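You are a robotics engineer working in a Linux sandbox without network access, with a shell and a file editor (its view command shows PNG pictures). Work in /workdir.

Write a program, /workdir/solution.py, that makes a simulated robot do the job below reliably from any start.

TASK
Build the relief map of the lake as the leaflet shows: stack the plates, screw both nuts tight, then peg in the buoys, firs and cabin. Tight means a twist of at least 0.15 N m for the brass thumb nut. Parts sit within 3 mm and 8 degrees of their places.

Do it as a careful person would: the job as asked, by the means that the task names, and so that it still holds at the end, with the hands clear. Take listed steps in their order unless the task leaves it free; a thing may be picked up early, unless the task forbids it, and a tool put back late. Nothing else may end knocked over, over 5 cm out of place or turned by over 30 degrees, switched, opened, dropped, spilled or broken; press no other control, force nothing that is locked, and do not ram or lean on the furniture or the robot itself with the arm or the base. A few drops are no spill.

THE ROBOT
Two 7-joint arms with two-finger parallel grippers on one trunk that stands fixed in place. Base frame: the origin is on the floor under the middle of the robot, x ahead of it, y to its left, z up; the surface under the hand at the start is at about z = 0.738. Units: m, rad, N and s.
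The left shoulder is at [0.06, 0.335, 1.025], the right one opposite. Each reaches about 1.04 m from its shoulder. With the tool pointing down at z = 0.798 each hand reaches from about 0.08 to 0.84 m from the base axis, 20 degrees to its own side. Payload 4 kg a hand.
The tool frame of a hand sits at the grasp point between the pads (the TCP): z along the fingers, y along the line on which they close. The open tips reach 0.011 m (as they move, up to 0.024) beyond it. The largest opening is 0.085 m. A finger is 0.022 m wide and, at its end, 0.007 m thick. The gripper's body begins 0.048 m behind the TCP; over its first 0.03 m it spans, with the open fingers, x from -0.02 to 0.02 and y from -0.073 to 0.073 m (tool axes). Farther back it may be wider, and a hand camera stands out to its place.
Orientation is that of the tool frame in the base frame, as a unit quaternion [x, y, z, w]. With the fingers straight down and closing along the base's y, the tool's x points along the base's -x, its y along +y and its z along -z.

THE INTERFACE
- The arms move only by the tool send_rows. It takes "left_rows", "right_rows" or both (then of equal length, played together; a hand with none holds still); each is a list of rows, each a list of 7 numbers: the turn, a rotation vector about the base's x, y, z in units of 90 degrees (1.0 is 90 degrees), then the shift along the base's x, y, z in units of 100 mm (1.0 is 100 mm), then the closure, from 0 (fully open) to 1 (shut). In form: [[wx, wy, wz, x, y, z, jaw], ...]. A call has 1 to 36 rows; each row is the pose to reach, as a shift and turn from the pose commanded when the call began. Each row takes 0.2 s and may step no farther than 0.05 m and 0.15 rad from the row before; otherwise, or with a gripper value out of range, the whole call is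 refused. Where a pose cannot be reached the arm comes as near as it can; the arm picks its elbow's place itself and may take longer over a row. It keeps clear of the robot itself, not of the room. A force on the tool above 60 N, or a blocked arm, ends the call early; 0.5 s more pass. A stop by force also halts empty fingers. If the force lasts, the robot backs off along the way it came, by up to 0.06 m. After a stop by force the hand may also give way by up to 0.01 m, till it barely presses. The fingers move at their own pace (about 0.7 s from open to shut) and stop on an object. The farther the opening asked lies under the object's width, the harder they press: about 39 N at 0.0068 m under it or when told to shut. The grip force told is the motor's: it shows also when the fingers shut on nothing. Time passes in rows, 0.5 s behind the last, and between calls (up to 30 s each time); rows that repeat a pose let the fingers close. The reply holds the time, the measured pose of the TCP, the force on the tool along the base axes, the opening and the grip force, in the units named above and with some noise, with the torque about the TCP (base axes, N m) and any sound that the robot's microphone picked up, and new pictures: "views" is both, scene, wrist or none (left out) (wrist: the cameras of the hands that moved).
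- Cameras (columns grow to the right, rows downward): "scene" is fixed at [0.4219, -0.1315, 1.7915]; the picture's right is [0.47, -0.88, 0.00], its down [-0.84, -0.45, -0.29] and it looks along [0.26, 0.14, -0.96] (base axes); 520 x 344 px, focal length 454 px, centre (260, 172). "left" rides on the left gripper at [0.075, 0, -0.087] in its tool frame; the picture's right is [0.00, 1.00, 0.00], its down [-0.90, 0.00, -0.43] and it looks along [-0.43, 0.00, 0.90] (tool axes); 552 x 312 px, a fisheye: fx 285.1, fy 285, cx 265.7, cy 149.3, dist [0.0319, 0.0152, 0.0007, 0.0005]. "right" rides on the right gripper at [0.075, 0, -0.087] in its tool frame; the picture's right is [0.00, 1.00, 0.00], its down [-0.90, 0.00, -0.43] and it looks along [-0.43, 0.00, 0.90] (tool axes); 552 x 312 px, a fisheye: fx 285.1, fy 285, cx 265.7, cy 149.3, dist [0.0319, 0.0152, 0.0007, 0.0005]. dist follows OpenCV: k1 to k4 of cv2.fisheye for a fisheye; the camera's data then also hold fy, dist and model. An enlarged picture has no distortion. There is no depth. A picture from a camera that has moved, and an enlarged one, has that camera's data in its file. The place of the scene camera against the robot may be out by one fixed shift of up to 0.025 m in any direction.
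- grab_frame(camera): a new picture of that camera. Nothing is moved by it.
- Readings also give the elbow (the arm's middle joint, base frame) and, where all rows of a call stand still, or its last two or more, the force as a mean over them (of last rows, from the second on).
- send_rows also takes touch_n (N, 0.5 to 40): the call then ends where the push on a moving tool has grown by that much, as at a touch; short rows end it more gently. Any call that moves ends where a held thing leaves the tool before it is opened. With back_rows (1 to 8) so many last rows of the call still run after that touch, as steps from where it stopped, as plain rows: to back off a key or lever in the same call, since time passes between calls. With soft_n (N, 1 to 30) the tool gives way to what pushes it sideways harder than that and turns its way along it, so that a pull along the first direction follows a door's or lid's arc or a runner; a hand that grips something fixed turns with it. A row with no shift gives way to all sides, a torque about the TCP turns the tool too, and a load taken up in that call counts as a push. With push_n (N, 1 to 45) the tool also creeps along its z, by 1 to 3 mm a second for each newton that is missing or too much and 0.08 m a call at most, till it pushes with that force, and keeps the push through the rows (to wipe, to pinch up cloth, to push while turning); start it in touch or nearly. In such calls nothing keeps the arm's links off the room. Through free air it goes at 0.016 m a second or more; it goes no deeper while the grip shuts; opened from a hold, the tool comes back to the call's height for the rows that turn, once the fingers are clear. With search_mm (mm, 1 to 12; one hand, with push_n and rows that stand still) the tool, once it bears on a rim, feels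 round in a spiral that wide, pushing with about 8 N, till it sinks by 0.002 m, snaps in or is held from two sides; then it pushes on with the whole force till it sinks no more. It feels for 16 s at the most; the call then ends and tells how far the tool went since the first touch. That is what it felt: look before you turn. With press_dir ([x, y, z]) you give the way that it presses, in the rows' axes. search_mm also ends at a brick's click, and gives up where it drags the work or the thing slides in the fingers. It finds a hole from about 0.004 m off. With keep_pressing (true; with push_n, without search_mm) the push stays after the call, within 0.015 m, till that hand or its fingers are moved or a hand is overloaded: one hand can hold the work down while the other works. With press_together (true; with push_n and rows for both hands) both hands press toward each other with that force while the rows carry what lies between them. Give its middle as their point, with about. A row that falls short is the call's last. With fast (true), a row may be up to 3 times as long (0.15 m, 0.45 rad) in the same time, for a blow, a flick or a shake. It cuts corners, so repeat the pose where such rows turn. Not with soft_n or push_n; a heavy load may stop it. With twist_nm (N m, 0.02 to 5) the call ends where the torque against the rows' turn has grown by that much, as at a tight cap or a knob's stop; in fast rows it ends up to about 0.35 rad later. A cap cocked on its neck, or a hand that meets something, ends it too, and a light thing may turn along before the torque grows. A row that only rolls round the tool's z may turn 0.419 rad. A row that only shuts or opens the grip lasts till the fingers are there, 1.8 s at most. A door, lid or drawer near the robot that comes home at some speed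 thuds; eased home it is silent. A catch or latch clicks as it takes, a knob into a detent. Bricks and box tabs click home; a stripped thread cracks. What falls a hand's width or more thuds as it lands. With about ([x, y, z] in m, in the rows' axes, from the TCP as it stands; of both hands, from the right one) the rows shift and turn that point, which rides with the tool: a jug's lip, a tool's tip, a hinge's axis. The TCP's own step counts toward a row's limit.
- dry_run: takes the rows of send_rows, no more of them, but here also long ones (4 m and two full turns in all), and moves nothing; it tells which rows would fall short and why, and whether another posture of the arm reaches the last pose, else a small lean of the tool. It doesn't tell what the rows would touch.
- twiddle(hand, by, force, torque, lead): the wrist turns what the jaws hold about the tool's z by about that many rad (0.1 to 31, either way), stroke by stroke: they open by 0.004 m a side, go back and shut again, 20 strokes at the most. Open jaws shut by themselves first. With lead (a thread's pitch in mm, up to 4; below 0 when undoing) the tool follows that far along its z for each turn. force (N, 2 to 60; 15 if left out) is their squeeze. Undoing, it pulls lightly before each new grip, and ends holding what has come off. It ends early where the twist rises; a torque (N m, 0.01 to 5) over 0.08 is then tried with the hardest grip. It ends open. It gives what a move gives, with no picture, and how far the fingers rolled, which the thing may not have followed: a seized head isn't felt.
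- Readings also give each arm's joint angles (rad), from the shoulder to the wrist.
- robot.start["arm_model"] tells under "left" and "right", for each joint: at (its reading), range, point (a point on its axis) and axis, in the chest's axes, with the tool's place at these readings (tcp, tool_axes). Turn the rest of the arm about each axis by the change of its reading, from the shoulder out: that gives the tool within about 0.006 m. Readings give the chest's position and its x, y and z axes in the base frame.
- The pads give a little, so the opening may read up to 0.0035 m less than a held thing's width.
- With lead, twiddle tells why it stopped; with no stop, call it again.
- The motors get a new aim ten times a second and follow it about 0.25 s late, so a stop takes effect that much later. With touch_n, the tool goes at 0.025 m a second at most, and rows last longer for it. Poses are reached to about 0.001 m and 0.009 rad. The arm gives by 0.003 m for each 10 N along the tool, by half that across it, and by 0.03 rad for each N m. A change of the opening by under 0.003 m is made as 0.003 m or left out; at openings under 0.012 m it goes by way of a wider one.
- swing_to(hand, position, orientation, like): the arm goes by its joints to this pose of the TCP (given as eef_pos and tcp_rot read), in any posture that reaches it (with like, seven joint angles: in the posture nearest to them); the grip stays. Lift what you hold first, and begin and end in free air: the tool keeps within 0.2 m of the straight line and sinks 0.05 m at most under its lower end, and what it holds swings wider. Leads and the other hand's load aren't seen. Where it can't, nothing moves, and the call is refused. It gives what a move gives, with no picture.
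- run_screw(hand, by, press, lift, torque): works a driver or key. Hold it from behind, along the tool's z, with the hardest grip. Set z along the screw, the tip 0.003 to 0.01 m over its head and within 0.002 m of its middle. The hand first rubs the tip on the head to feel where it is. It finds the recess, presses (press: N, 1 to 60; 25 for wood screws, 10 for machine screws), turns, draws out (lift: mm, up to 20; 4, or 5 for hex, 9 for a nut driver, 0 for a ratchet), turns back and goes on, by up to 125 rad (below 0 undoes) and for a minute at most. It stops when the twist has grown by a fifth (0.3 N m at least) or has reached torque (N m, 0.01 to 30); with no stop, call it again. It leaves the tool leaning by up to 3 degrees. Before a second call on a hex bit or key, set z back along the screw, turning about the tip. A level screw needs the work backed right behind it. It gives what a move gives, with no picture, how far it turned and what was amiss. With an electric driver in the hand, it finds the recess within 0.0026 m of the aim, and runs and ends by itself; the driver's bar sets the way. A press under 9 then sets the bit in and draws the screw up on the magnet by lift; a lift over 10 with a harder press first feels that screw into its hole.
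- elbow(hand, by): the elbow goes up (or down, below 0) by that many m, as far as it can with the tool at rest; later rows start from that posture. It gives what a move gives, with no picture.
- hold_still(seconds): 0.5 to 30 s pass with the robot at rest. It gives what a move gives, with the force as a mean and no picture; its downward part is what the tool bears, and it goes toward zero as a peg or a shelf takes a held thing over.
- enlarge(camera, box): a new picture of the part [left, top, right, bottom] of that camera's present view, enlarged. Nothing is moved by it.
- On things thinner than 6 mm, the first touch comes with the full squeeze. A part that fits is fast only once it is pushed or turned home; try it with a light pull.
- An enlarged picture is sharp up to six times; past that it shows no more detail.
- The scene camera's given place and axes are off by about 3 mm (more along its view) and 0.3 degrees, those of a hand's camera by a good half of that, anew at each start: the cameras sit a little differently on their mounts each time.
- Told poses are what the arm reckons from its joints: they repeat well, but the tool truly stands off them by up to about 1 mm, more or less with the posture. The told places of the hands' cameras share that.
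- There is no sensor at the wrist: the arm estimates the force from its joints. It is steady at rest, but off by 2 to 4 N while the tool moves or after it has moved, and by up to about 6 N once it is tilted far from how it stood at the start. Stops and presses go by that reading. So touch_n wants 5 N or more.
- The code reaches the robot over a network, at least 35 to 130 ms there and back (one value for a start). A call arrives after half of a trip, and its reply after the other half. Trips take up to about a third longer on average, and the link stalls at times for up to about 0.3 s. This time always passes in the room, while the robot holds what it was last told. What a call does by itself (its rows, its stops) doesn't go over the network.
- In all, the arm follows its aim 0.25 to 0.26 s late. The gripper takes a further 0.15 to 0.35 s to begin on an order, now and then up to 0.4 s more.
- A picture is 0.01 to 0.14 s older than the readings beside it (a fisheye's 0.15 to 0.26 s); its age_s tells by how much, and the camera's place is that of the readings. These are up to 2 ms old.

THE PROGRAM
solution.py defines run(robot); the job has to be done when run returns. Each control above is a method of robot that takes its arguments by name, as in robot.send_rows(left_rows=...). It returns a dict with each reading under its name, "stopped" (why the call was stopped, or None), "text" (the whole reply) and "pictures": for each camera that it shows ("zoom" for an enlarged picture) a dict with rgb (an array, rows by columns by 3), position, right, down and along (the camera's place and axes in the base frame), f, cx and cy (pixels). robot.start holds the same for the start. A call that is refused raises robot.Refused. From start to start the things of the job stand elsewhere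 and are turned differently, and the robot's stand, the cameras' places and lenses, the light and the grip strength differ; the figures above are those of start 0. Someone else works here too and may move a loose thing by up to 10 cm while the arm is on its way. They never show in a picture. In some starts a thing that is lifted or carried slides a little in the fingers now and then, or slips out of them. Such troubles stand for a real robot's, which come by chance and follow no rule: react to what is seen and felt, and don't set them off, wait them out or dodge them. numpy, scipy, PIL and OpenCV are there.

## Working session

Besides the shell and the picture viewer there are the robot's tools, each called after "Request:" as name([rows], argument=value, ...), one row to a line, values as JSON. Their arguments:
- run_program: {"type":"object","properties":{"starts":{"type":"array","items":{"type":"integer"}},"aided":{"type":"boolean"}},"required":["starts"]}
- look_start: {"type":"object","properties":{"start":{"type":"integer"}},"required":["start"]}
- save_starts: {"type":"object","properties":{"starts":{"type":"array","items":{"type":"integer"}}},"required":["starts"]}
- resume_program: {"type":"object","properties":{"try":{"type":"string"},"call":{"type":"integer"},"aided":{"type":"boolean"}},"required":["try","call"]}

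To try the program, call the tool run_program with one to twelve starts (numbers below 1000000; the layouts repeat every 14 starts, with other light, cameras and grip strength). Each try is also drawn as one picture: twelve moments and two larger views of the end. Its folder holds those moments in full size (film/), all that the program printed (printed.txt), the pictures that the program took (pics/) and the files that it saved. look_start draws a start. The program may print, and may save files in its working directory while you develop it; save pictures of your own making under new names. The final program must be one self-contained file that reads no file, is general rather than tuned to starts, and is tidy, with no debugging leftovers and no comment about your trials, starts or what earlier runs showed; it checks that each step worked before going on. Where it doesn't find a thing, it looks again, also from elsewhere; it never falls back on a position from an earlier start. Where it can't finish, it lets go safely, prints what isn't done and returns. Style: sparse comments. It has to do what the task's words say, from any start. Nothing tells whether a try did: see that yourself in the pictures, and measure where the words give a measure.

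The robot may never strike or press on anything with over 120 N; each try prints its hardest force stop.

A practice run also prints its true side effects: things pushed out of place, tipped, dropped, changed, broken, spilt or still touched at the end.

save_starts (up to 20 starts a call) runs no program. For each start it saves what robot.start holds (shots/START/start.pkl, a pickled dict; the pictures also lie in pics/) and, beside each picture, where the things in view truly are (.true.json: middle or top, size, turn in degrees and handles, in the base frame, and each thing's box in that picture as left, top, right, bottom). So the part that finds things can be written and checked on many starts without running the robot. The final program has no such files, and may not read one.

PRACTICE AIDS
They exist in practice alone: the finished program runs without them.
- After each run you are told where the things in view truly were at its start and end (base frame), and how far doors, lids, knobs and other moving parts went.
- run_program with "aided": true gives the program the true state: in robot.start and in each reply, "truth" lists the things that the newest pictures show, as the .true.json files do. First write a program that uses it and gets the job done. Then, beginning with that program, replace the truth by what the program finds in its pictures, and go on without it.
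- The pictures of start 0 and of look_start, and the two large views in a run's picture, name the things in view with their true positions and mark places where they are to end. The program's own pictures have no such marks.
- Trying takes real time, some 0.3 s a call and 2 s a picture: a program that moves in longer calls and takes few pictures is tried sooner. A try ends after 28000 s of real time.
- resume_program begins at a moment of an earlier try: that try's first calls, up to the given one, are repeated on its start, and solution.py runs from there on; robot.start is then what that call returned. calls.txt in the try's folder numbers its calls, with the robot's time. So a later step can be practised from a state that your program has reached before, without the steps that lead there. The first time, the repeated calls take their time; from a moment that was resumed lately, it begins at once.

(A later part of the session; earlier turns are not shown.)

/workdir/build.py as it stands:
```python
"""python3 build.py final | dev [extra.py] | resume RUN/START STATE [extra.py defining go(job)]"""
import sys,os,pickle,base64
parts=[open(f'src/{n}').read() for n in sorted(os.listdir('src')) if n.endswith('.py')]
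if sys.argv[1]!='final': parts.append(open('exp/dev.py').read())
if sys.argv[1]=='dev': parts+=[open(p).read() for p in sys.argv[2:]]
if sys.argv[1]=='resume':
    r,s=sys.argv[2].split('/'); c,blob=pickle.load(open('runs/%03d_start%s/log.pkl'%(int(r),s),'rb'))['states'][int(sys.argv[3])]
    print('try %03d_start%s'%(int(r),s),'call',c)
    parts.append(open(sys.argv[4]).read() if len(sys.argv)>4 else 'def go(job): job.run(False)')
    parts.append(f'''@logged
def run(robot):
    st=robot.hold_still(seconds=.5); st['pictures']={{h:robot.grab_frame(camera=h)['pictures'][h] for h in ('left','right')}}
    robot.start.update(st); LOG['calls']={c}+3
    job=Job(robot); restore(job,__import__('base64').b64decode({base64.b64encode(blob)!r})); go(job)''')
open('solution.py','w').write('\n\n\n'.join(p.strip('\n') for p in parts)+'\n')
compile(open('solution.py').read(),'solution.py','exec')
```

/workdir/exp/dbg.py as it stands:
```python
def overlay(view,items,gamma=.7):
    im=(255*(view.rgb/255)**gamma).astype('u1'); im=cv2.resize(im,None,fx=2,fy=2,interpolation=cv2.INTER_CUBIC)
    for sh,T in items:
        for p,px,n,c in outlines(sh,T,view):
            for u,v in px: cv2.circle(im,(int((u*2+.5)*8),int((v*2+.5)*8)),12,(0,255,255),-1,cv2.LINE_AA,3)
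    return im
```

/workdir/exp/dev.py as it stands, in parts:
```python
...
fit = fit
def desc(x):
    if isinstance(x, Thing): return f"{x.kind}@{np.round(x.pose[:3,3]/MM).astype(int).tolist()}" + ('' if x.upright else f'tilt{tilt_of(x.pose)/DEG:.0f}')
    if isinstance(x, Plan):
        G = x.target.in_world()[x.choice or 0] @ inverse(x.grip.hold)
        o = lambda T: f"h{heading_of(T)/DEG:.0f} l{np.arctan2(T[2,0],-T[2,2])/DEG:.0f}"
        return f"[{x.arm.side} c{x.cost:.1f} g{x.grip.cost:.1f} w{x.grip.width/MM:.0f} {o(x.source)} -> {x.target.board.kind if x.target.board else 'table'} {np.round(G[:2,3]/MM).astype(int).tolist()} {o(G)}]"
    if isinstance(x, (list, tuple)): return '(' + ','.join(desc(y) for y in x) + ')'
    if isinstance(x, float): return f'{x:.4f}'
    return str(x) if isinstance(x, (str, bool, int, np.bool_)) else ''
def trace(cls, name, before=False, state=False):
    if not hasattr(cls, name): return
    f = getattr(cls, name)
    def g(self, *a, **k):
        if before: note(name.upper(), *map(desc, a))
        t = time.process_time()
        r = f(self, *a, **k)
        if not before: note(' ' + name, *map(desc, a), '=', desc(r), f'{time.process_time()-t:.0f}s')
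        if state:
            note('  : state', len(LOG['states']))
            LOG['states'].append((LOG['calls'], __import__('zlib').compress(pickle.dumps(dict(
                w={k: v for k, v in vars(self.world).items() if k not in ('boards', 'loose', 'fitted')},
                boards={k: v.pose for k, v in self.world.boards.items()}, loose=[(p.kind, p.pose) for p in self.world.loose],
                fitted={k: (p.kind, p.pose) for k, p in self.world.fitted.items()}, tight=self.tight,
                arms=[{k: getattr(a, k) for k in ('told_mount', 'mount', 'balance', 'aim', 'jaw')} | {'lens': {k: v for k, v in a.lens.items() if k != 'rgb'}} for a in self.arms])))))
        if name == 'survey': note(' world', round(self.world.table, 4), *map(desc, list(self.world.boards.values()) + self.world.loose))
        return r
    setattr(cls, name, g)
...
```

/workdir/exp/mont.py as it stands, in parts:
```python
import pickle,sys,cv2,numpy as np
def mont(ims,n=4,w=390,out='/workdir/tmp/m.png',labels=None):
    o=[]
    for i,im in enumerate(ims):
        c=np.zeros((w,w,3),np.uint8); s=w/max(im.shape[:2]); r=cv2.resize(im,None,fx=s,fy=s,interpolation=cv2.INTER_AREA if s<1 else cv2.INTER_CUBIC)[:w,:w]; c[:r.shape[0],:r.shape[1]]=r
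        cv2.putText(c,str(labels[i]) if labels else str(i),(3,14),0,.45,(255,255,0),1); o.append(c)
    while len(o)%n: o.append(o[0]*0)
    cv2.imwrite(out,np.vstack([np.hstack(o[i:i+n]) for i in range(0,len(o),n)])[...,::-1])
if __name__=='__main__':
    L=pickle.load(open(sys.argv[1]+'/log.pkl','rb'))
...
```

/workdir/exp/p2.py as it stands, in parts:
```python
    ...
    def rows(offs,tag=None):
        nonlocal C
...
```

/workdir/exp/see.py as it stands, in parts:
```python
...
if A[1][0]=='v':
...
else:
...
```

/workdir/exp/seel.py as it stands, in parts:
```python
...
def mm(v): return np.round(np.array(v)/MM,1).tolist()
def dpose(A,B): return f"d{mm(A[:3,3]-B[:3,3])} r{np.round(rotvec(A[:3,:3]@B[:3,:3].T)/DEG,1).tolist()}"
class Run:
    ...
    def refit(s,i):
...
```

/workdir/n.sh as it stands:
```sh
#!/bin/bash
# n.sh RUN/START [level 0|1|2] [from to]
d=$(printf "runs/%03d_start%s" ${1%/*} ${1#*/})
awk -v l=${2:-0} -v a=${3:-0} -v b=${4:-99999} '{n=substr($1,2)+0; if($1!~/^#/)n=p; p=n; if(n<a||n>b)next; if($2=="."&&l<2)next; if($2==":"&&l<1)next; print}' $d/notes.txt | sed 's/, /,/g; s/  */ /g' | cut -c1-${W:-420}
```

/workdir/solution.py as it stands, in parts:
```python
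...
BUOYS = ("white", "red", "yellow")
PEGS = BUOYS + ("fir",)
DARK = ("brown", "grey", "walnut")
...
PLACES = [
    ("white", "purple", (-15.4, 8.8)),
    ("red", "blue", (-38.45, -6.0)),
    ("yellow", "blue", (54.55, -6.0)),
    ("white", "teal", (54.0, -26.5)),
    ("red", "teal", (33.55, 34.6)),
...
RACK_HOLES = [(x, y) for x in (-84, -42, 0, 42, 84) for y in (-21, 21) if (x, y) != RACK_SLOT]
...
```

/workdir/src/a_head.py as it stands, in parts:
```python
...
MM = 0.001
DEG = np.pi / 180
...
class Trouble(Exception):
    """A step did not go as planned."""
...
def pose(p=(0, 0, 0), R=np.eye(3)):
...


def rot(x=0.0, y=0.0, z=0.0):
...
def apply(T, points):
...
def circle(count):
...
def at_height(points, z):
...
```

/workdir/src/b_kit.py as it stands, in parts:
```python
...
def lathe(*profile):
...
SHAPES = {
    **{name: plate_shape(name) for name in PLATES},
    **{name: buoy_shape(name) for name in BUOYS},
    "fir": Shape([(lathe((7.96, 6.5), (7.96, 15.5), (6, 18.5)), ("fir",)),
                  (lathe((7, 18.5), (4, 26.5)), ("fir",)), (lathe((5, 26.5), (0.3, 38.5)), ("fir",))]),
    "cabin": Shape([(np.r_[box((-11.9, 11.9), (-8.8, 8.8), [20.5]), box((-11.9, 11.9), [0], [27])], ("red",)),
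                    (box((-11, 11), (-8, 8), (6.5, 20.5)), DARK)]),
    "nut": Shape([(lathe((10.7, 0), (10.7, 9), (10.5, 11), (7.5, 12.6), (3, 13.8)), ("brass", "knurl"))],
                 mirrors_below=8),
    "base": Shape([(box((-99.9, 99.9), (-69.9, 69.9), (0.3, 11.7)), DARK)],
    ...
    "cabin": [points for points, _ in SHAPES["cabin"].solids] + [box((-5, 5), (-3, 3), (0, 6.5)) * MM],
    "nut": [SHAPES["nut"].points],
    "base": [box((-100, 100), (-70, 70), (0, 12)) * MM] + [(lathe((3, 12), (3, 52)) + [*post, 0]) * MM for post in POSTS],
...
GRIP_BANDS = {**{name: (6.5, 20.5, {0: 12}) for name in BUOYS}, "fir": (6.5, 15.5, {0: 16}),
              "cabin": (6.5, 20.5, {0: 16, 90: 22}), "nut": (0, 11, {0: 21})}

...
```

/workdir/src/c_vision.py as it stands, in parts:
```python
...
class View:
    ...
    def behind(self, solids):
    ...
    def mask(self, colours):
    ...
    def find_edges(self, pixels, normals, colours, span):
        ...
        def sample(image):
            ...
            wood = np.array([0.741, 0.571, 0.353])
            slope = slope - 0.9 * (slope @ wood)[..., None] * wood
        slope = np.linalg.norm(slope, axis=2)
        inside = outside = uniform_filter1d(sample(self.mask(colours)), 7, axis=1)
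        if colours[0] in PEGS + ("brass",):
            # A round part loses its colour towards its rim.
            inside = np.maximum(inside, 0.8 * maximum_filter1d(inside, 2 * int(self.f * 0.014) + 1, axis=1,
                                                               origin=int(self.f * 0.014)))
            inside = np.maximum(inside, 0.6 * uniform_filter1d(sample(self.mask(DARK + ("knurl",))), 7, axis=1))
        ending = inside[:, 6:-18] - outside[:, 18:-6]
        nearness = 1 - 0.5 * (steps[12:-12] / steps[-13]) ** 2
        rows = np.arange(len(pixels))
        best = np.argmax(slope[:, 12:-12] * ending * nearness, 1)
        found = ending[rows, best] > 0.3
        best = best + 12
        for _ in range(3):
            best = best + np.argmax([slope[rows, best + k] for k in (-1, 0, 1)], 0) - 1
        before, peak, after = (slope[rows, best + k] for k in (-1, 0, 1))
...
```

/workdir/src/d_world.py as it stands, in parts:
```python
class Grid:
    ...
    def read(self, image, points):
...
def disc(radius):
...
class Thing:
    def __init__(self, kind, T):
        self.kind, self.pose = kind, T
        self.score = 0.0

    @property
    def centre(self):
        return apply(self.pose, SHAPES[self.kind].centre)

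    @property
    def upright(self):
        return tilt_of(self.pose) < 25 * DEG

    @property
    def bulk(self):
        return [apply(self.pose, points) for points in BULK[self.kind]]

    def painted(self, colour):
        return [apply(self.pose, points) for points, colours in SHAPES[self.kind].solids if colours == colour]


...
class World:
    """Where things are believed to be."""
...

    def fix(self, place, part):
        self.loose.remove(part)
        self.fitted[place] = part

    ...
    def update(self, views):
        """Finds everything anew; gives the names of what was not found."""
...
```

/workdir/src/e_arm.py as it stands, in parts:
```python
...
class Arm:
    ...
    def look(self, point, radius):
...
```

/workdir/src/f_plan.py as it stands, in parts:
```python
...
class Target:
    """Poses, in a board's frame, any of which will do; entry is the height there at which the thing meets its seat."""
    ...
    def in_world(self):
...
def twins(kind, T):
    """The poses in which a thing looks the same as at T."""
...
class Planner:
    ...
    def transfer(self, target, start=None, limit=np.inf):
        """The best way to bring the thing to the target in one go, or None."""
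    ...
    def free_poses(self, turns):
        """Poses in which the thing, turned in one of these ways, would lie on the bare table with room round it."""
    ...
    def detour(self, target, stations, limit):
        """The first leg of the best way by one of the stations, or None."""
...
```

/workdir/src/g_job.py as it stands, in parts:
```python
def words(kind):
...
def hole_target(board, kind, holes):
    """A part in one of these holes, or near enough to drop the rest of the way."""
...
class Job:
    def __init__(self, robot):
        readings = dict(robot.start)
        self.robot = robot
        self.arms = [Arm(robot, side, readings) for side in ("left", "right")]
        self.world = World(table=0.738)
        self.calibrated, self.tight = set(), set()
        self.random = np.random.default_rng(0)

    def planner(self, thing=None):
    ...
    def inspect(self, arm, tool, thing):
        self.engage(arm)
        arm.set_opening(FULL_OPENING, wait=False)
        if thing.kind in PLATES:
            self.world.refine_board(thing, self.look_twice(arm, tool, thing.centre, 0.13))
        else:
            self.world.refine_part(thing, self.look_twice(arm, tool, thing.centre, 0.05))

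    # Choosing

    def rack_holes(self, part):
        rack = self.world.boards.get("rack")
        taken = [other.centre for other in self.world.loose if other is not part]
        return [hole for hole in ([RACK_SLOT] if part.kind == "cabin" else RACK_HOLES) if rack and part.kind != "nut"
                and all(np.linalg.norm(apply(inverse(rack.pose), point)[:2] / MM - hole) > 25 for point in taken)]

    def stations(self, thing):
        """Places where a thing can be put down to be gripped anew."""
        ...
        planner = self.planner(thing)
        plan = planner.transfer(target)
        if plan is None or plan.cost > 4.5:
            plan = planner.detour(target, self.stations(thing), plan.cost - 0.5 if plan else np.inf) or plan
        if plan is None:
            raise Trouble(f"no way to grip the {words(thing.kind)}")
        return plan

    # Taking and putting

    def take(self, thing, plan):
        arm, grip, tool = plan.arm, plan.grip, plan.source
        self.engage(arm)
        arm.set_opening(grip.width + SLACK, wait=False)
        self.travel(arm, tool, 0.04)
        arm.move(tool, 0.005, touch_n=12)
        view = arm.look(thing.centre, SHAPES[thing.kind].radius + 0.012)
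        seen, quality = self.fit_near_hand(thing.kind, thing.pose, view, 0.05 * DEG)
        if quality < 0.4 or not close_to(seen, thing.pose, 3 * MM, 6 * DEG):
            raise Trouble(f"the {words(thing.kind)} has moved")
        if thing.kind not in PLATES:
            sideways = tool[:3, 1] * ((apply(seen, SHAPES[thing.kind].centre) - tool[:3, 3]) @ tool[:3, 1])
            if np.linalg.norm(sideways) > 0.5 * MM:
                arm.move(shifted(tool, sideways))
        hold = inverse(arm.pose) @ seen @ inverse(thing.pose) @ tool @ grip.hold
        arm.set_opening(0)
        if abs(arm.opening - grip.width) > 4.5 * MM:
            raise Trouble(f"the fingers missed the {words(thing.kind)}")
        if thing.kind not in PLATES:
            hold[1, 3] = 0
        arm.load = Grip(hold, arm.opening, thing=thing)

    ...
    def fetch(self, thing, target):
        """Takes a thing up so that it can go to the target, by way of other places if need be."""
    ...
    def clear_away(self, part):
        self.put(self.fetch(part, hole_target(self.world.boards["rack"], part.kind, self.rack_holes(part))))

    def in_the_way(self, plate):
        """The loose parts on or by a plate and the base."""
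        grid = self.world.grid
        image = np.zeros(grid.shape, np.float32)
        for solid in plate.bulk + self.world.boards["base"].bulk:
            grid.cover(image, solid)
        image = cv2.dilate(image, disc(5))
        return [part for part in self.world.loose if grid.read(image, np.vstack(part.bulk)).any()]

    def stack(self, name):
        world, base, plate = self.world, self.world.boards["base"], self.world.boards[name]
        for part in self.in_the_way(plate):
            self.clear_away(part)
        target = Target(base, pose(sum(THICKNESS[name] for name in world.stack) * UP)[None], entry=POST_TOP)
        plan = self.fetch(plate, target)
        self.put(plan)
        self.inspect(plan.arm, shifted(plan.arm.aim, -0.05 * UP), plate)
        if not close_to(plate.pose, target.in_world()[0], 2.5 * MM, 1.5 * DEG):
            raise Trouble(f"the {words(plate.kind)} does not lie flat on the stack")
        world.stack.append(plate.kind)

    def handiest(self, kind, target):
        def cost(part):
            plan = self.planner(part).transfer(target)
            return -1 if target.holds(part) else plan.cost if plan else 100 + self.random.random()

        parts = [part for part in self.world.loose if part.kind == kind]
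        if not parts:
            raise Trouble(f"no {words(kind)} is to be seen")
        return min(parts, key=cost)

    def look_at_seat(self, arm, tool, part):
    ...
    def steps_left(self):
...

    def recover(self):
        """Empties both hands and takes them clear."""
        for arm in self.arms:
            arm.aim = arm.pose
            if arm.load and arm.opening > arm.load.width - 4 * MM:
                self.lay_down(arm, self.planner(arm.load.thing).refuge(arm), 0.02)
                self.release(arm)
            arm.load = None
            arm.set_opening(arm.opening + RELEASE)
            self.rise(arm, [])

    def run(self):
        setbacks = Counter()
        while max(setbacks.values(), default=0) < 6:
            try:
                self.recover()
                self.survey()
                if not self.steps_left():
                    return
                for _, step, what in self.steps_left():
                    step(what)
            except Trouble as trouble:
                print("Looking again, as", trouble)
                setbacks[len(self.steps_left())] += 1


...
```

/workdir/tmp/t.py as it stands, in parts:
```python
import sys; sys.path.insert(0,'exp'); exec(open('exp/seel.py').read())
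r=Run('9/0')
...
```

View /workdir/tmp/m.png

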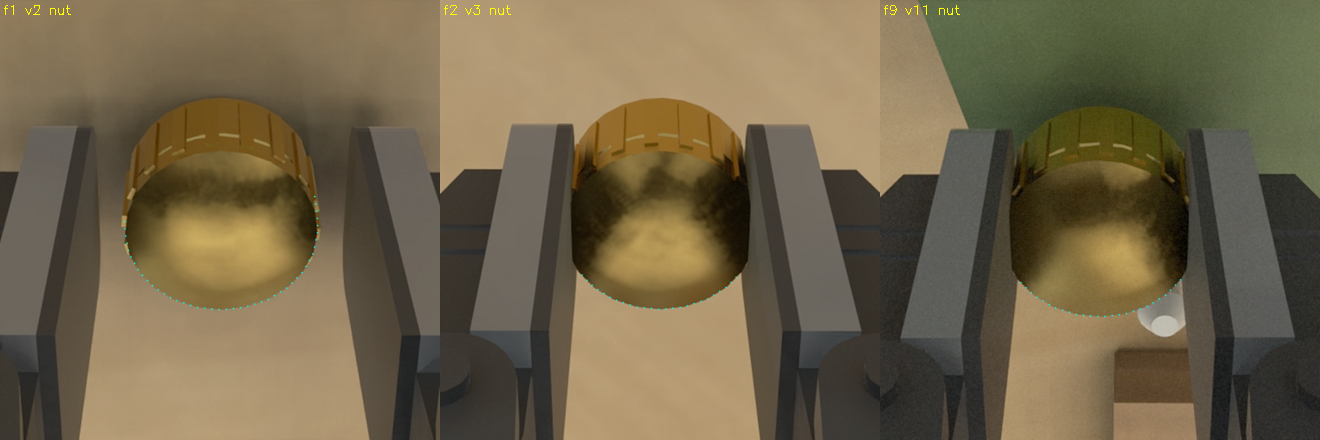

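```bash
cd /workdir && python3 - <<'E'
p='/workdir/src/b_kit.py'; s=open(p).read()
s=s.replace('''(lathe((10.7, 0), (10.7, 9), (10.5, 11), (7.5, 12.6), (3, 13.8)), ("brass", "knurl"))],
                 mirrors_below=8),''','''(lathe((10.7, 2), (10.7, 10), (10.45, 14)), ("brass", "knurl"))], mirrors_below=9),''')
s=s.replace('"nut": [SHAPES["nut"].points],','"nut": [SHAPES["nut"].points, lathe((7, 0), (7, 2)) * MM],')
s=s.replace('"nut": (0, 11, {0: 21})','"nut": (2, 14, {0: 21})')
open(p,'w').write(s)
exec(open('exp/seel.py').read())
for R in ('16/0','14/0','12/0'):
  r=Run(R)
  for i,(name,g,T,vs,a,k) in enumerate(r.L['fits']):
    if name=='nut' and len(vs)>1:
        N,q=r.refit(i); print(R,i,vs,round(q,2),mm(N[:3,3]))
E
sed -i "s/job.run(False)/job.run()/" build.py; python3 build.py resume 11/0 8
```

```text
16/0 2 [2, 3] 1.0 [786.9, -77.8, 782.9]
14/0 0 [0, 1] 1.0 [712.6, -396.3, 736.8]
12/0 0 [0, 1] 1.0 [642.9, -389.7, 736.8]
12/0 3 [4, 5] 1.0 [419.1, -1.2, 736.8]
try 011_start0 call 218
```

Request:
resume_program(try="011_start0", call=218)

```text
start 0: the program ran to its end; ended at 2051 s after 844 calls; force stops 0; side effects: none; picture: runs/017_start0/film.png
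truly, at the start (base frame, m): purple contour plate middle [0.766, 0.263, 0.741], turned -93.0 degrees; blue contour plate middle [0.593, -0.233, 0.741], turned -89.0 degrees; teal contour plate middle [0.529, 0.28, 0.741], turned -78.0 degrees; green contour plate middle [0.766, -0.238, 0.741], turned -91.0 degrees; red buoy peg middle [0.827, 0.2, 0.763], turned 18.0 degrees; red buoy peg middle [0.534, -0.228, 0.763], turned 159.0 degrees; yellow buoy peg middle [0.741, -0.25, 0.755], turned -12.0 degrees; yellow buoy peg middle [0.587, -0.306, 0.763], turned 55.0 degrees; white buoy peg middle [0.646, 0.104, 0.755], turned 138.0 degrees; white buoy peg middle [0.608, 0.026, 0.743], turned -106.0 degrees; little fir middle [0.57, 0.324, 0.765], turned -88.0 degrees; little fir middle [0.499, -0.107, 0.757], turned -160.0 degrees; little fir middle [0.674, -0.106, 0.757], turned -1.0 degrees; little cabin middle [0.459, -0.152, 0.751], turned 30.0 degrees; brass thumb nut middle [0.712, -0.397, 0.744], turned -166.0 degrees; brass thumb nut middle [0.642, -0.39, 0.744], turned 160.0 degrees
truly, at the end (base frame, m): purple contour plate middle [0.739, 0.017, 0.755], turned -91.0 degrees; blue contour plate middle [0.739, 0.017, 0.763], turned -91.0 degrees; teal contour plate middle [0.739, 0.016, 0.771], turned -91.0 degrees; green contour plate middle [0.739, 0.017, 0.779], turned -91.0 degrees; red buoy peg middle [0.546, -0.056, 0.761], turned -18.0 degrees; red buoy peg middle [0.734, 0.055, 0.777], turned 154.0 degrees; yellow buoy peg middle [0.741, -0.25, 0.755], turned -12.0 degrees; yellow buoy peg middle [0.733, -0.038, 0.777], turned 120.0 degrees; white buoy peg middle [0.748, 0.032, 0.769], turned 165.0 degrees; white buoy peg middle [0.608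, 0.026, 0.743], turned -106.0 degrees; little fir middle [0.568, 0.025, 0.763], turned -118.0 degrees; little fir middle [0.499, -0.107, 0.757], turned -160.0 degrees; little fir middle [0.674, -0.106, 0.757], turned -1.0 degrees; little cabin middle [0.459, -0.152, 0.751], turned 30.0 degrees; brass thumb nut middle [0.686, 0.103, 0.79], turned -39.0 degrees; brass thumb nut middle [0.793, -0.069, 0.79], turned -26.0 degrees
Looking again, as the white buoy has slipped
Looking again, as the white buoy has slipped
Looking again, as no way to grip the white buoy
Looking again, as no way to grip the white buoy
Looking again, as no way to grip the white buoy
Looking again, as no way to grip the white buoy
Looking again, as no way to grip the white buoy
Looking again, as no way to grip the white buoy
```

```bash
cd /workdir; W=200 ./n.sh 17/0 0
```

```text
#221 RECOVER
#243 survey = () 7s
#243 world 0.7389 purple@[740,20,753] blue@[740,20,761] teal@[739,19,769] green@[740,19,777] base@[741,20,741] rack@[547,31,739] leaflet@[868,78,737] white@[589,32,745]tilt90 white@[645,104,739] cabin
#243 SCREW (-85,-55)
#243 plan nut@[711,-396,739] = [right c0.8 g0.3 w21 h-1 l20 -> base [682,102] h31 l21] 0s
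#247 refine_part nut@[713,-397,737] (,) = 0s
#247 TAKE nut@[713,-397,737] [right c0.8 g0.3 w21 h-1 l20 -> base [682,102] h31 l21]
#262 press 0.0012 10 = 0.0005 0s
#530 SCREW (85,55)
#530 plan nut@[641,-389,739] = [right c1.1 g0.5 w21 h-30 l35 -> base [787,-70] h15 l36] 0s
#535 refine_part nut@[643,-389,736] (,) = 0s
#535 TAKE nut@[643,-389,736] [right c1.3 g0.6 w21 h-29 l35 -> base [790,-69] h15 l36]
#550 press 0.0012 10 = 0.0011 0s
#781 PEG (white,purple,(-15.4000,8.8000))
#781 plan white@[645,104,739] = [right c1.8 g0.7 w12 h31 l20 -> purple [740,30] h29 l21] 2s
#785 refine_part white@[645,104,738] (,) = 0s
#785 TAKE white@[645,104,738] [right c1.8 g0.7 w12 h30 l20 -> purple [740,30] h29 l21]
#799 TROUBLE the white buoy has slipped
#799 RECOVER
#804 press 0.0010 6 = 0.0003 0s
#827 survey = () 6s
#827 world 0.7389 purple@[738,18,752] blue@[738,19,761] teal@[737,18,768] green@[738,17,776] base@[739,18,740] rack@[546,31,739] leaflet@[868,78,738] white@[479,89,739] white@[589,32,745]tilt90 cabin@
#827 PEG (white,purple,(-15.4000,8.8000))
#827 plan white@[479,89,739] = [right c1.7 g0.6 w12 h45 l20 -> purple [743,31] h14 l20] 2s
#831 refine_part white@[480,90,738] (,) = 0s
#831 TAKE white@[480,90,738] [right c1.7 g0.6 w12 h61 l20 -> purple [743,31] h14 l20]
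#845 TROUBLE the white buoy has slipped
#845 RECOVER
#850 press 0.0010 6 = 0.0001 0s
#873 survey = () 6s
#873 world 0.7389 purple@[738,17,753] blue@[738,19,761] teal@[737,18,769] green@[738,17,777] base@[739,18,741] rack@[546,31,739] leaflet@[868,77,739] white@[448,60,739] white@[589,32,745]tilt90 cabin@
#873 PEG (white,purple,(-15.4000,8.8000))
#873 plan white@[448,60,739] = [right c1.7 g0.8 w12 h46 l35 -> purple [736,29] h14 l36] 2s
#877 refine_part white@[449,60,738] (,) = 0s
#877 TAKE white@[449,60,738] [right c1.7 g0.8 w12 h45 l35 -> purple [736,29] h14 l36]
#891 press 0.0012 10 = -0.0004 0s
#898 PEG (red,blue,(-38.4500,-6.0000))
#898 plan red@[537,77,746] = [left c0.9 g0.8 w12 h-29 l15 -> blue [733,56] h-61 l15] 1s
#903 refine_part red@[538,77,744] (,) = 1s
#903 TAKE red@[538,77,744] [left c0.9 g0.8 w12 h-30 l15 -> blue [733,56] h-61 l15]
#917 press 0.0012 10 = 0.0002 0s
#924 PEG (yellow,blue,(54.5500,-6.0000))
#924 plan yellow@[505,-46,746] = [right c1.8 g1.0 w12 h30 l10 -> blue [731,-39] h59 l11] 2s
#929 refine_part yellow@[505,-45,745] (,) = 0s
#929 TAKE yellow@[505,-45,745] [right c1.8 g1.0 w12 h29 l10 -> blue [731,-39] h59 l11]
#943 press 0.0012 10 = -0.0002 0s
#950 PEG (white,teal,(54.0000,-26.5000))
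#950 TROUBLE no way to grip the white buoy
#950 RECOVER
#972 survey = () 4s
#972 world 0.7389 purple@[740,18,751] blue@[740,17,760] teal@[739,18,768] green@[739,18,775] base@[740,18,739] rack@[546,31,738] leaflet@[868,77,740] white@[589,32,745]tilt90 cabin@[458,-152,739] red@
#972 PEG (white,teal,(54.0000,-26.5000))
#972 TROUBLE no way to grip the white buoy
#972 RECOVER
#994 survey = () 6s
#994 world 0.7389 purple@[739,16,753] blue@[739,16,761] teal@[738,17,769] green@[739,17,777] base@[740,16,741] rack@[546,30,738] leaflet@[869,77,739] white@[590,31,745]tilt90 cabin@[458,-153,739] red@
#994 PEG (white,teal,(54.0000,-26.5000))
#994 TROUBLE no way to grip the white buoy
#994 RECOVER
#1016 survey = () 5s
#1016 world 0.7389 purple@[739,16,753] blue@[739,16,761] teal@[738,17,769] green@[739,17,777] base@[740,16,740] rack@[546,30,737] leaflet@[869,77,739] white@[590,31,745]tilt90 cabin@[458,-153,739] red
#1016 PEG (white,teal,(54.0000,-26.5000))
#1016 TROUBLE no way to grip the white buoy
#1016 RECOVER
#1038 survey = () 5s
#1038 world 0.7389 purple@[739,17,752] blue@[739,16,761] teal@[738,17,769] green@[739,17,777] base@[740,17,740] rack@[546,30,738] leaflet@[869,78,738] white@[589,32,745]tilt90 cabin@[458,-152,739] red
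#1038 PEG (white,teal,(54.0000,-26.5000))
#1038 TROUBLE no way to grip the white buoy
#1038 RECOVER
#1062 survey = () 6s
#1062 world 0.7389 purple@[739,16,751] blue@[739,16,760] teal@[738,17,768] green@[738,17,776] base@[739,16,738] rack@[546,30,738] leaflet@[869,77,737] white@[589,32,745]tilt90 cabin@[458,-152,739] red
#1062 PEG (white,teal,(54.0000,-26.5000))
#1062 TROUBLE no way to grip the white buoy
```

```bash
cd /workdir && cat >> exp/seel.py <<'E'
import zlib
def fake_job(blob=None):
    job=Job.__new__(Job); job.world=World(.738); job.random=np.random.default_rng(0); job.tight=set(); job.arms=[]
    for side,sg in (('left',1),('right',-1)):
        a=Arm.__new__(Arm); a.side=side; a.sign=sg; a.shoulder=np.array([.06,.335*sg,1.025]); a.load=None; job.arms.append(a)
    if blob:
        S=pickle.loads(zlib.decompress(blob)); w=job.world; vars(w).update(S['w'])
        w.boards={k:Thing(k,T) for k,T in S['boards'].items()}; w.loose=[Thing(*p) for p in S['loose']]; w.fitted={k:Thing(*p) for k,p in S['fitted'].items()}; job.tight=S['tight']
    return job
_d=open('/workdir/exp/dev.py').read(); exec(_d[_d.index('def desc'):_d.index('def trace')])
E
./n.sh 17/0 1 785 800 | cut -c1-120; ./n.sh 17/0 1 838 846 | cut -c1-120; W=120 ./n.sh 17/0 2 262 530 | grep -v TEXT | grep -E "twist|fit" | awk '{print $1,$4,$(NF>20?14:14),$19,$20,$21,$22}' | tr '\n' ';' | cut -c1-1500; ./n.sh 17/0 1 262 950 | grep seated
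```

```text
#785 : fit 31 refine_part white [40,41] q0.98 d[-0.0,-0.1,-0.9] r[-0.0,0.0,-0.1]
#785 refine_part white@[645,104,738] (,) = 0s
#785 TAKE white@[645,104,738] [right c1.8 g0.7 w12 h30 l20 -> purple [740,30] h29 l21]
#789 : fit 32 fit_near_hand white [42] q0.98 d[0.2,0.1,-0.0] r[0.0,0.0,-0.0]
#796 : fit 33 fit_near_hand white [45] q0.66 d[0.3,0.4,-0.2] r[-0.3,0.4,-0.0]
#796 : fit 34 fit_board green [43,44] q0.96 d[-0.0,-0.3,1.0] r[-0.0,0.0,-0.1]
#796 : fit 35 fit_board purple [43,44] q0.95 d[0.5,-1.1,0.0] r[-0.0,0.0,0.1]
#799 : fit 36 fit_near_hand white [46] q0.38 d[0.7,0.4,-0.0] r[0.7,-1.4,0.0]
#799 TROUBLE the white buoy has slipped
#799 RECOVER
#842 : fit 44 fit_near_hand white [64] q0.78 d[0.5,0.3,-0.2] r[-0.2,0.5,-0.0]
#842 : fit 45 fit_board green [62,63] q0.92 d[0.6,0.0,-0.0] r[-0.0,0.0,0.0]
#842 : fit 46 fit_board purple [62,63] q1.00 d[-0.2,-0.2,0.0] r[-0.0,0.0,0.1]
#845 : fit 47 fit_near_hand white [65] q0.33 d[0.8,0.2,-0.1] r[0.4,-1.6,-0.0]
#845 TROUBLE the white buoy has slipped
#845 RECOVER
#263 11     ;#264 rows12 w    ;#270 12     ;#270 13     ;#275 14     ;#275 15     ;#279 rows28 w    ;#283 rows28 w    ;#287 rows28 w    ;#291 rows28 w    ;#295 rows28 w    ;#299 rows28 w    ;#325 rows28 w    ;#329 rows28 w    ;#355 rows28 w    ;#359 rows28 w    ;#385 rows28 w    ;#389 rows28 w    ;#393 rows28 w    ;#397 rows28 w    ;#401 rows28 w    ;#405 rows28 w    ;#431 rows28 w    ;#479 rows28 w    ;#530 16     ;#530 17     ;
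#270 : fit 13 refine_seated nut [20,21] q1.00 d[0.2,-0.0,0.8] r[-0.0,0.0,-0.2]
#275 : fit 15 refine_seated nut [22,23] q1.00 d[0.1,-0.1,-0.2] r[-0.0,0.0,-0.2]
#530 : fit 17 refine_seated nut [24,25] q0.92 d[0.1,0.0,-4.2] r[-0.0,-0.0,0.6]
#558 : fit 26 refine_seated nut [34,35] q0.98 d[-0.5,-0.2,1.0] r[-0.0,0.0,-0.3]
#562 : fit 28 refine_seated nut [36,37] q1.00 d[0.0,0.0,0.1] r[-0.0,-0.0,-0.6]
#781 : fit 30 refine_seated nut [38,39] q0.99 d[0.2,0.0,-4.6] r[0.0,-0.0,0.3]
#898 : fit 61 refine_seated white [86,87] q1.00 d[-0.4,-0.3,0.6] r[-0.6,0.5,-0.2]
#924 : fit 70 refine_seated red [96,97] q1.00 d[0.0,0.6,-1.1] r[-0.1,0.9,0.0]
#950 : fit 79 refine_seated yellow [106,107] q0.97 d[-0.2,0.1,0.3] r[-1.2,1.2,-0.5]
```

```bash
cd /workdir && python3 exp/see.py 17/0 "[33,36]" L 4 330; python3 - <<'E'
import re
o=[]
for l in open('/workdir/runs/017_start0/notes.txt'):
    m=re.match(r'#(\d+) +\. r rows(\d+) (\{.*?\})? *t .* T \[.*, (-?[\d.]+)\] w ([\d.]+) ([\d.]+) (.*)',l)
    if m and 262<int(m[1])<781:
        if m[2]=='1': o.append(('o' if float(m[5])>25 else 'c')+str(round(float(m[4])*100)))
        elif m[3] and 'twist' in m[3]: o.append('\nSTOP'+m[7][14:17] if m[7] else 's')
print(' '.join(o))
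E
```

```text
s s s s s s 
STOP 8  o7 o8 o7 o-3 o-3 o5 o0 o7 c2 c7 c10 c3 c-4 c3 c-2 c4 s s s s s s s s 
STOP 20 o9 o6 o10 o18 o0 o16 o6 o5 c6 c3 c-4 c6 c-5 c3 c1 c-5 s s s 
STOP 20 o6 o-3 o9 o2 o-8 o6 o-13 o-5 c10 c7 c0 c11 c9 c7 c11 c0 
STOP 6  o13 o-5 o11 o-1 o-1 o-1 o-5 o0 c9 c15 c7 c3 c10 c31 c24 c8 
STOP 9  o15 o7 o-7 o5 o2 o-3 o-8 o-8 c26 c24 c11 c18 c24 c28 c19 c15 o0 o7 o-6 o3 o-10 o-3 o1 o-9 c26 c19 c34 c45 c41 c20 c19 c16
```

View /workdir/tmp/m.png

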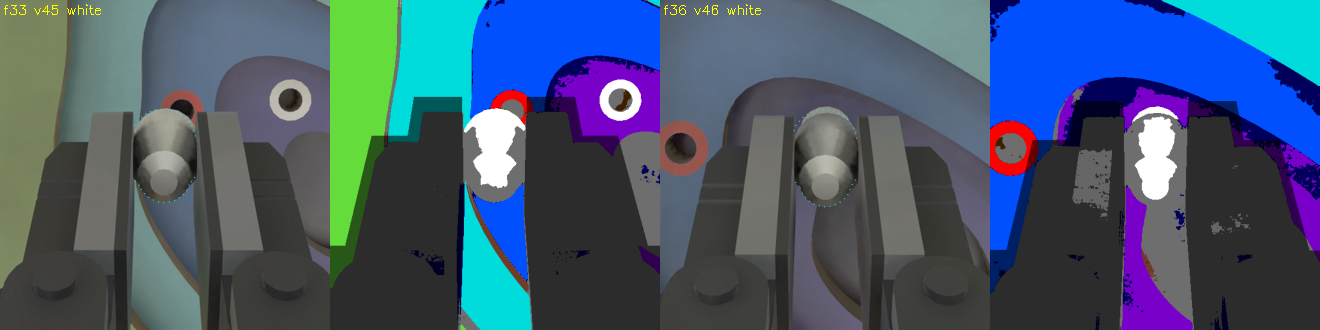

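```bash
cd /workdir && python3 - <<'E'
p='/workdir/src/c_vision.py'; s=open(p).read()
s=s.replace('''            inside = np.maximum(inside, 0.6 * uniform_filter1d(sample(self.mask(DARK + ("knurl",))), 7, axis=1))
''','''            dark = uniform_filter1d(sample(self.mask(DARK + ("knurl",))), 7, axis=1)
            inside, outside = np.maximum(inside, 0.6 * dark), outside * (1 - 0.6 * dark)
''')
open(p,'w').write(s)
exec(open('exp/seel.py').read())
r=Run('17/0')
for i,(name,g,T,vs,a,k) in enumerate(r.L['fits']):
    if name=='white':
        N,q=r.refit(i); print(i,vs,round(q,2),dpose(N,g))
job=fake_job(r.L['states'][-1][1]); w=job.world
part=[p for p in w.loose if p.kind=='white'][0]; print(part.pose.round(3))
pl=job.planner(part); t=hole_target(w.boards['teal'],'white',[PLACES[3][2]])
st=job.stations(part); print(len(st))
t0=time.time()
for s in st[:30]:
    print(desc(Thing('white',s.in_world()[0])),round(np.arctan2(*s.in_world()[0][1::-1,2])/DEG),desc(pl.transfer(s)),'|',desc(pl.transfer(t,s.in_world()[0])))
print(time.time()-t0)
E
```

```text
31 [40, 41] 0.98 d[-0.0, -0.1, -0.9] r[-0.0, 0.0, -0.1]
32 [42] 0.98 d[0.2, 0.1, -0.0] r[0.0, 0.0, -0.0]
33 [45] 0.79 d[0.7, 0.1, -0.2] r[-0.2, 0.3, -0.0]
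36 [46] 0.81 d[1.0, 0.7, -0.3] r[0.1, -0.3, -0.0]
42 [59, 60] 1.0 d[-0.0, -0.0, -0.5] r[-0.0, 0.0, 0.1]
43 [61] 0.92 d[0.5, -0.3, 0.0] r[0.0, 0.0, -0.0]
44 [64] 0.84 d[0.6, 0.3, -0.2] r[-0.1, 0.3, -0.0]
47 [65] 0.57 d[0.7, 0.2, -0.1] r[0.3, -1.4, -0.0]
53 [78, 79] 1.0 d[-0.0, 0.0, -0.6] r[-0.0, -0.0, 0.0]
54 [80] 0.93 d[0.2, 0.2, 0.0] r[-0.0, -0.0, -0.0]
55 [83] 1.0 d[0.7, 0.2, 0.0] r[0.0, -0.0, -0.0]
58 [84] 0.96 d[-0.0, -0.1, 0.0] r[0.0, -0.0, -0.0]
59 [85] 1.0 d[0.0, 0.0, 0.0] r[0.0, -0.0, -0.0]
61 [86, 87] 1.0 d[-0.4, -0.3, 0.6] r[-0.6, 0.5, -0.2]
[[ 0.     0.274  0.962  0.589]
 [-0.     0.962 -0.274  0.032]
 [-1.    -0.     0.     0.745]
 [ 0.     0.     0.     1.   ]]
157
white@[548, 117, 746] -9  | [right c2.5 g1.4 w12 h45 l5 -> teal [715, -33] h10 l4]
white@[588, 106, 746] -9  | [right c2.5 g1.4 w12 h45 l5 -> teal [715, -33] h10 l4]
white@[537, 76, 746] -9  | [right c2.5 g1.4 w12 h45 l5 -> teal [715, -33] h10 l4]
white@[526, 36, 746] -9  | [right c2.5 g1.4 w12 h45 l5 -> teal [715, -33] h10 l4]
white@[515, -5, 746] -9  | [right c2.5 g1.4 w12 h30 l5 -> teal [715, -33] h10 l4]
white@[555, -16, 746] -9  | [right c2.5 g1.4 w12 h30 l5 -> teal [715, -33] h10 l4]
white@[504, -45, 746] -9  | [right c2.5 g1.4 w12 h30 l5 -> teal [715, -33] h10 l4]
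white@[491, -282, 745]tilt90 -121 [right c0.7 g0.3 w12 h-16 l-5 -> table [481, -299] h-121 l-5] | 
white@[500, -252, 745]tilt90 -61 [right c0.5 g0.3 w12 h-16 l-5 -> table [509, -269] h-61 l-5] | 
white@[468, -281, 745]tilt90 149 [right c0.7 g0.3 w12 h164 l-0 -> table [453, -272] h-31 l-0] | 
white@[615, -14, 745]tilt90 44 [right c0.3 g0.3 w12 h-16 l0 -> table [628, -2] h44 l0] | 
white@[585, 286, 745]tilt90 44 [left c0.3 g0.3 w12 h-16 l0 -> table [598, 298] h44 l0] | 
white@[550, 385, 745]tilt90 14 [left c0.3 g0.3 w12 h-16 l0 -> table [567, 389] h14 l0] | 
white@[378, 49, 745]tilt90 149 [right c0.6 g0.3 w12 h-16 l-5 -> table [361, 59] h149 l-5] | 
white@[650, -396, 745]tilt90 164 [right c0.7 g0.3 w12 h164 l-0 -> table [633, -391] h-16 l-0] | 
white@[430, 205, 745]tilt90 14 [left c0.3 g0.3 w12 h-16 l0 -> table [447, 209] h14 l0] | 
white@[740, -390, 745]tilt90 179 [right c0.7 g0.3 w12 h164 l-0 -> table [723, -390] h-1 l-0] | 
white@[620, -120, 745]tilt90 179 [right c0.7 g0.3 w12 h164 l-0 -> table [603, -120] h-1 l-0] | 
white@[474, -380, 745]tilt90 74 [right c0.5 g0.3 w12 h-16 l-5 -> table [480, -361] h74 l-5] | 
white@[340, 276, 745]tilt90 -16 [left c0.3 g0.3 w12 h-16 l-5 -> table [359, 270] h-16 l-5] | 
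white@[620, -175, 745]tilt90 -166 [right c0.7 g0.3 w12 h164 l-0 -> table [603, -179] h14 l-0] | 
white@[589, -108, 745]tilt90 59 [right c0.4 g0.3 w12 h-16 l0 -> table [598, -93] h59 l0] | 
white@[770, -342, 745]tilt90 -61 [right c0.8 g0.3 w12 h-16 l15 -> table [776, -352] h-61 l15] | 
white@[735, -404, 745]tilt90 44 [right c0.5 g0.3 w12 h-16 l0 -> table [748, -392] h44 l0] | 
white@[500, 245, 745]tilt90 -166 [left c0.8 g0.3 w12 h-16 l-5 -> table [481, 240] h-166 l-5] | 
white@[420, 260, 745]tilt90 -91 [left c0.4 g0.3 w12 h-16 l-5 -> table [420, 241] h-91 l-5] | 
white@[770, -300, 745]tilt90 179 [right c0.7 g0.3 w12 h164 l5 -> table [751, -300] h-1 l5] | 
white@[700, 150, 745]tilt90 -1  | 
white@[590, 198, 745]tilt90 -61 [left c0.3 g0.3 w12 h-16 l0 -> table [599, 183] h-61 l0] | 
white@[370, -258, 745]tilt90 119 [right c0.6 g0.3 w12 h-16 l-5 -> table [360, -241] h119 l-5] | 
22.91546893119812
```

```bash
cd /workdir && python3 - <<'E'
p='/workdir/src/g_job.py'; s=open(p).read()
i,j=s.index('    def rack_holes('),s.index('    # Taking and putting')
s=s[:i]+'''    def rack_holes(self, thing):
        rack = self.world.boards.get("rack")
        if rack is None or thing.kind not in PEGS:
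            return []
        heights = cv2.dilate(self.world.heights(without=thing), disc(15))
        return [hole for hole in RACK_HOLES
                if self.world.grid.read(heights, apply(rack.pose, np.r_[hole, 0] * MM)) < rack.pose[2, 3] + 0.018]

    def table_poses(self, thing, rest, count):
        turns = [rot(z=degrees * DEG) @ rest for degrees in range(0, 360, 15)]
        return self.random.permutation(self.planner(thing).free_poses(turns))[:count]

    def parking(self, part):
        """Anywhere that a part stands upright and out of the way."""
        holes = self.rack_holes(part)
        if holes:
            return hole_target(self.world.boards["rack"], part.kind, holes)
        return Target(None, self.table_poses(part, np.eye(3), 600))

    def stations(self, thing):
        """Places where a thing can be put down, the way up that it is, to be gripped anew."""
        holes = self.rack_holes(thing) if thing.upright else []
        poses = self.table_poses(thing, np.eye(3) if thing.upright else thing.pose[:3, :3], 150)
        return ([hole_target(self.world.boards["rack"], thing.kind, [hole]) for hole in holes]
                + [Target(None, twins(thing.kind, T), 2.0 * bool(holes)) for T in poses])

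    def plan(self, thing, target):
        planner = self.planner(thing)
        plan = planner.transfer(target)
        if plan is None or plan.cost > 4.5:
            plan = planner.detour(target, self.stations(thing), plan.cost - 0.5 if plan else np.inf) or plan
        if plan is None:
            raise Trouble(f"there is no way to grip the {words(thing.kind)}")
        return plan

'''+s[j:]
s=s.replace('''self.fetch(part, hole_target(self.world.boards["rack"], part.kind, self.rack_holes(part)))''','self.fetch(part, self.parking(part))')
s=s.replace('''        return min(parts, key=cost)
''','''        part = min(parts, key=cost)
        if not part.upright:
            self.clear_away(part)
        return part
''')
s=s.replace("plan.cost if plan else 100 + self.random.random()","plan.cost if plan else 100 + self.random.random()")
s=s.replace('''        image = cv2.dilate(image, disc(5))''','''        image = cv2.dilate(image, disc(5 if self.failures < 2 else 30))''')
s=s.replace('''        world, base, plate = self.world, self.world.boards["base"], self.world.boards[name]
''','''        world, base, plate = self.world, self.world.boards.get("base"), self.world.boards.get(name)
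        if base is None or plate is None:
            raise Trouble(f"the base or the {words(name)} is not to be seen")
''')
s=s.replace('''        setbacks = Counter()
        while max(setbacks.values(), default=0) < 6:''','''        while self.failures < 9:''')
s=s.replace("                if not self.steps_left():\n","                if not self.steps_left() or self.failures > 5:\n")
s=s.replace("                setbacks[len(","                self.setbacks[len(")
s=s.replace('''    def recover(self):''','''    @property
    def failures(self):
        """How often the present step has gone wrong."""
        return self.setbacks[len(self.steps_left())]

    def recover(self):''')
s=s.replace('''        self.random = np''','''        self.setbacks = Counter()
        self.random = np''')
s=s.replace('''thing.centre, 0.05))

''','''thing.centre, 0.05))
        above = np.vstack(thing.bulk)[:, 2].min() - self.world.table
        if abs(above) < 3.5 * MM:
            self.world.table += above / 2

''')
s=s.replace('''        view = arm.look(thing.centre, SHAPES[thing.kind].radius + 0.012)
        thing.pose, quality''','''        view = arm.look(thing.centre, SHAPES[thing.kind].radius + 0.012).behind(self.world.rings(thing.kind))
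        thing.pose, quality''')
open(p,'w').write(s)
p='/workdir/src/d_world.py'; s=open(p).read()
s=s.replace('''    def fix(self, place, part):''','''    def rings(self, kind):
        """The rings, printed round the holes, that share a buoy's colour."""
        return [apply(self.boards[plate].pose, at_height(circle(12) * 5.3 + hole, 8) * MM)
                for part, plate, hole in PLACES if part == kind and kind in BUOYS and plate in self.boards]

    def fix(self, place, part):''')
open(p,'w').write(s)
E
sed -i 's/job.tight=set(); job.arms/job.tight=set(); job.setbacks=Counter(); job.arms/' exp/seel.py
python3 - <<'E'
exec(open('/workdir/exp/seel.py').read())
r=Run('17/0')
job=fake_job(r.L['states'][-1][1]); w=job.world
part=[p for p in w.loose if p.kind=='white'][0]
t0=time.time(); t=job.parking(part); p=job.plan(part,t); print(desc(p),time.time()-t0)
print(desc(job.planner(part).transfer(t,p.target.in_world()[0])))
for k,pl,h in PLACES[4:]:
    t=hole_target(w.boards[pl],k,[h]); t0=time.time()
    ps=[(job.planner(x).transfer(t),x) for x in w.loose if x.kind==k]; print(k,h,desc(ps),round(time.time()-t0))
    x=ps[0][1]; x.pose=t.in_world()[0]; w.fix((k,pl,h),x)
E
```

```text
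[right c0.7 g0.3 w12 h164 l-0 -> table [603, -179] h14 l-0] 22.797815084457397
[right c2.8 g1.7 w12 h14 l60 -> rack [521, -45] h-0 l-30]
red (33.55, 34.6) (([left c1.7 g1.0 w12 h-46 l20 -> teal [754, -10] h-24 l20],red@[545, -56, 746])) 1
yellow (-35.95, 40.0) (([right c1.5 g0.6 w12 h-16 l30 -> teal [759, 48] h10 l29],yellow@[741, -250, 739])) 1
fir (53, 60) (([right c1.9 g1.1 w16 h15 l20 -> green [776, -32] h22 l19],fir@[674, -106, 739]),([right c1.9 g1.1 w16 h30 l20 -> green [776, -32] h22 l19],fir@[566, 25, 746]),([right c2.1 g1.1 w16 h-15 l20 -> green [776, -32] h22 l19],fir@[499, -107, 739])) 3
fir (-88, 57) (([left c1.6 g1.1 w16 h-30 l15 -> green [778, 97] h-1 l14],fir@[566, 25, 746]),([left c1.4 g0.7 w16 h-45 l20 -> green [774, 98] h-12 l19],fir@[499, -107, 739])) 1
fir (-90, -24) (([left c1.0 g0.9 w16 h-45 l5 -> green [724, 99] h-12 l4],fir@[499, -107, 739])) 1
cabin (82, -55) (([right c0.5 g0.3 w16 h28 l5 -> green [700, -59] h89 l4],cabin@[458, -152, 739])) 0
```

```bash
cd /workdir; cat >> exp/dev.py <<'E'
_print = print
def print(*a):
    if not str(a[0]).startswith('Looking'): _print(*[str(x)[:150] for x in a])
E
python3 build.py dev
```

```text
(no output)
```

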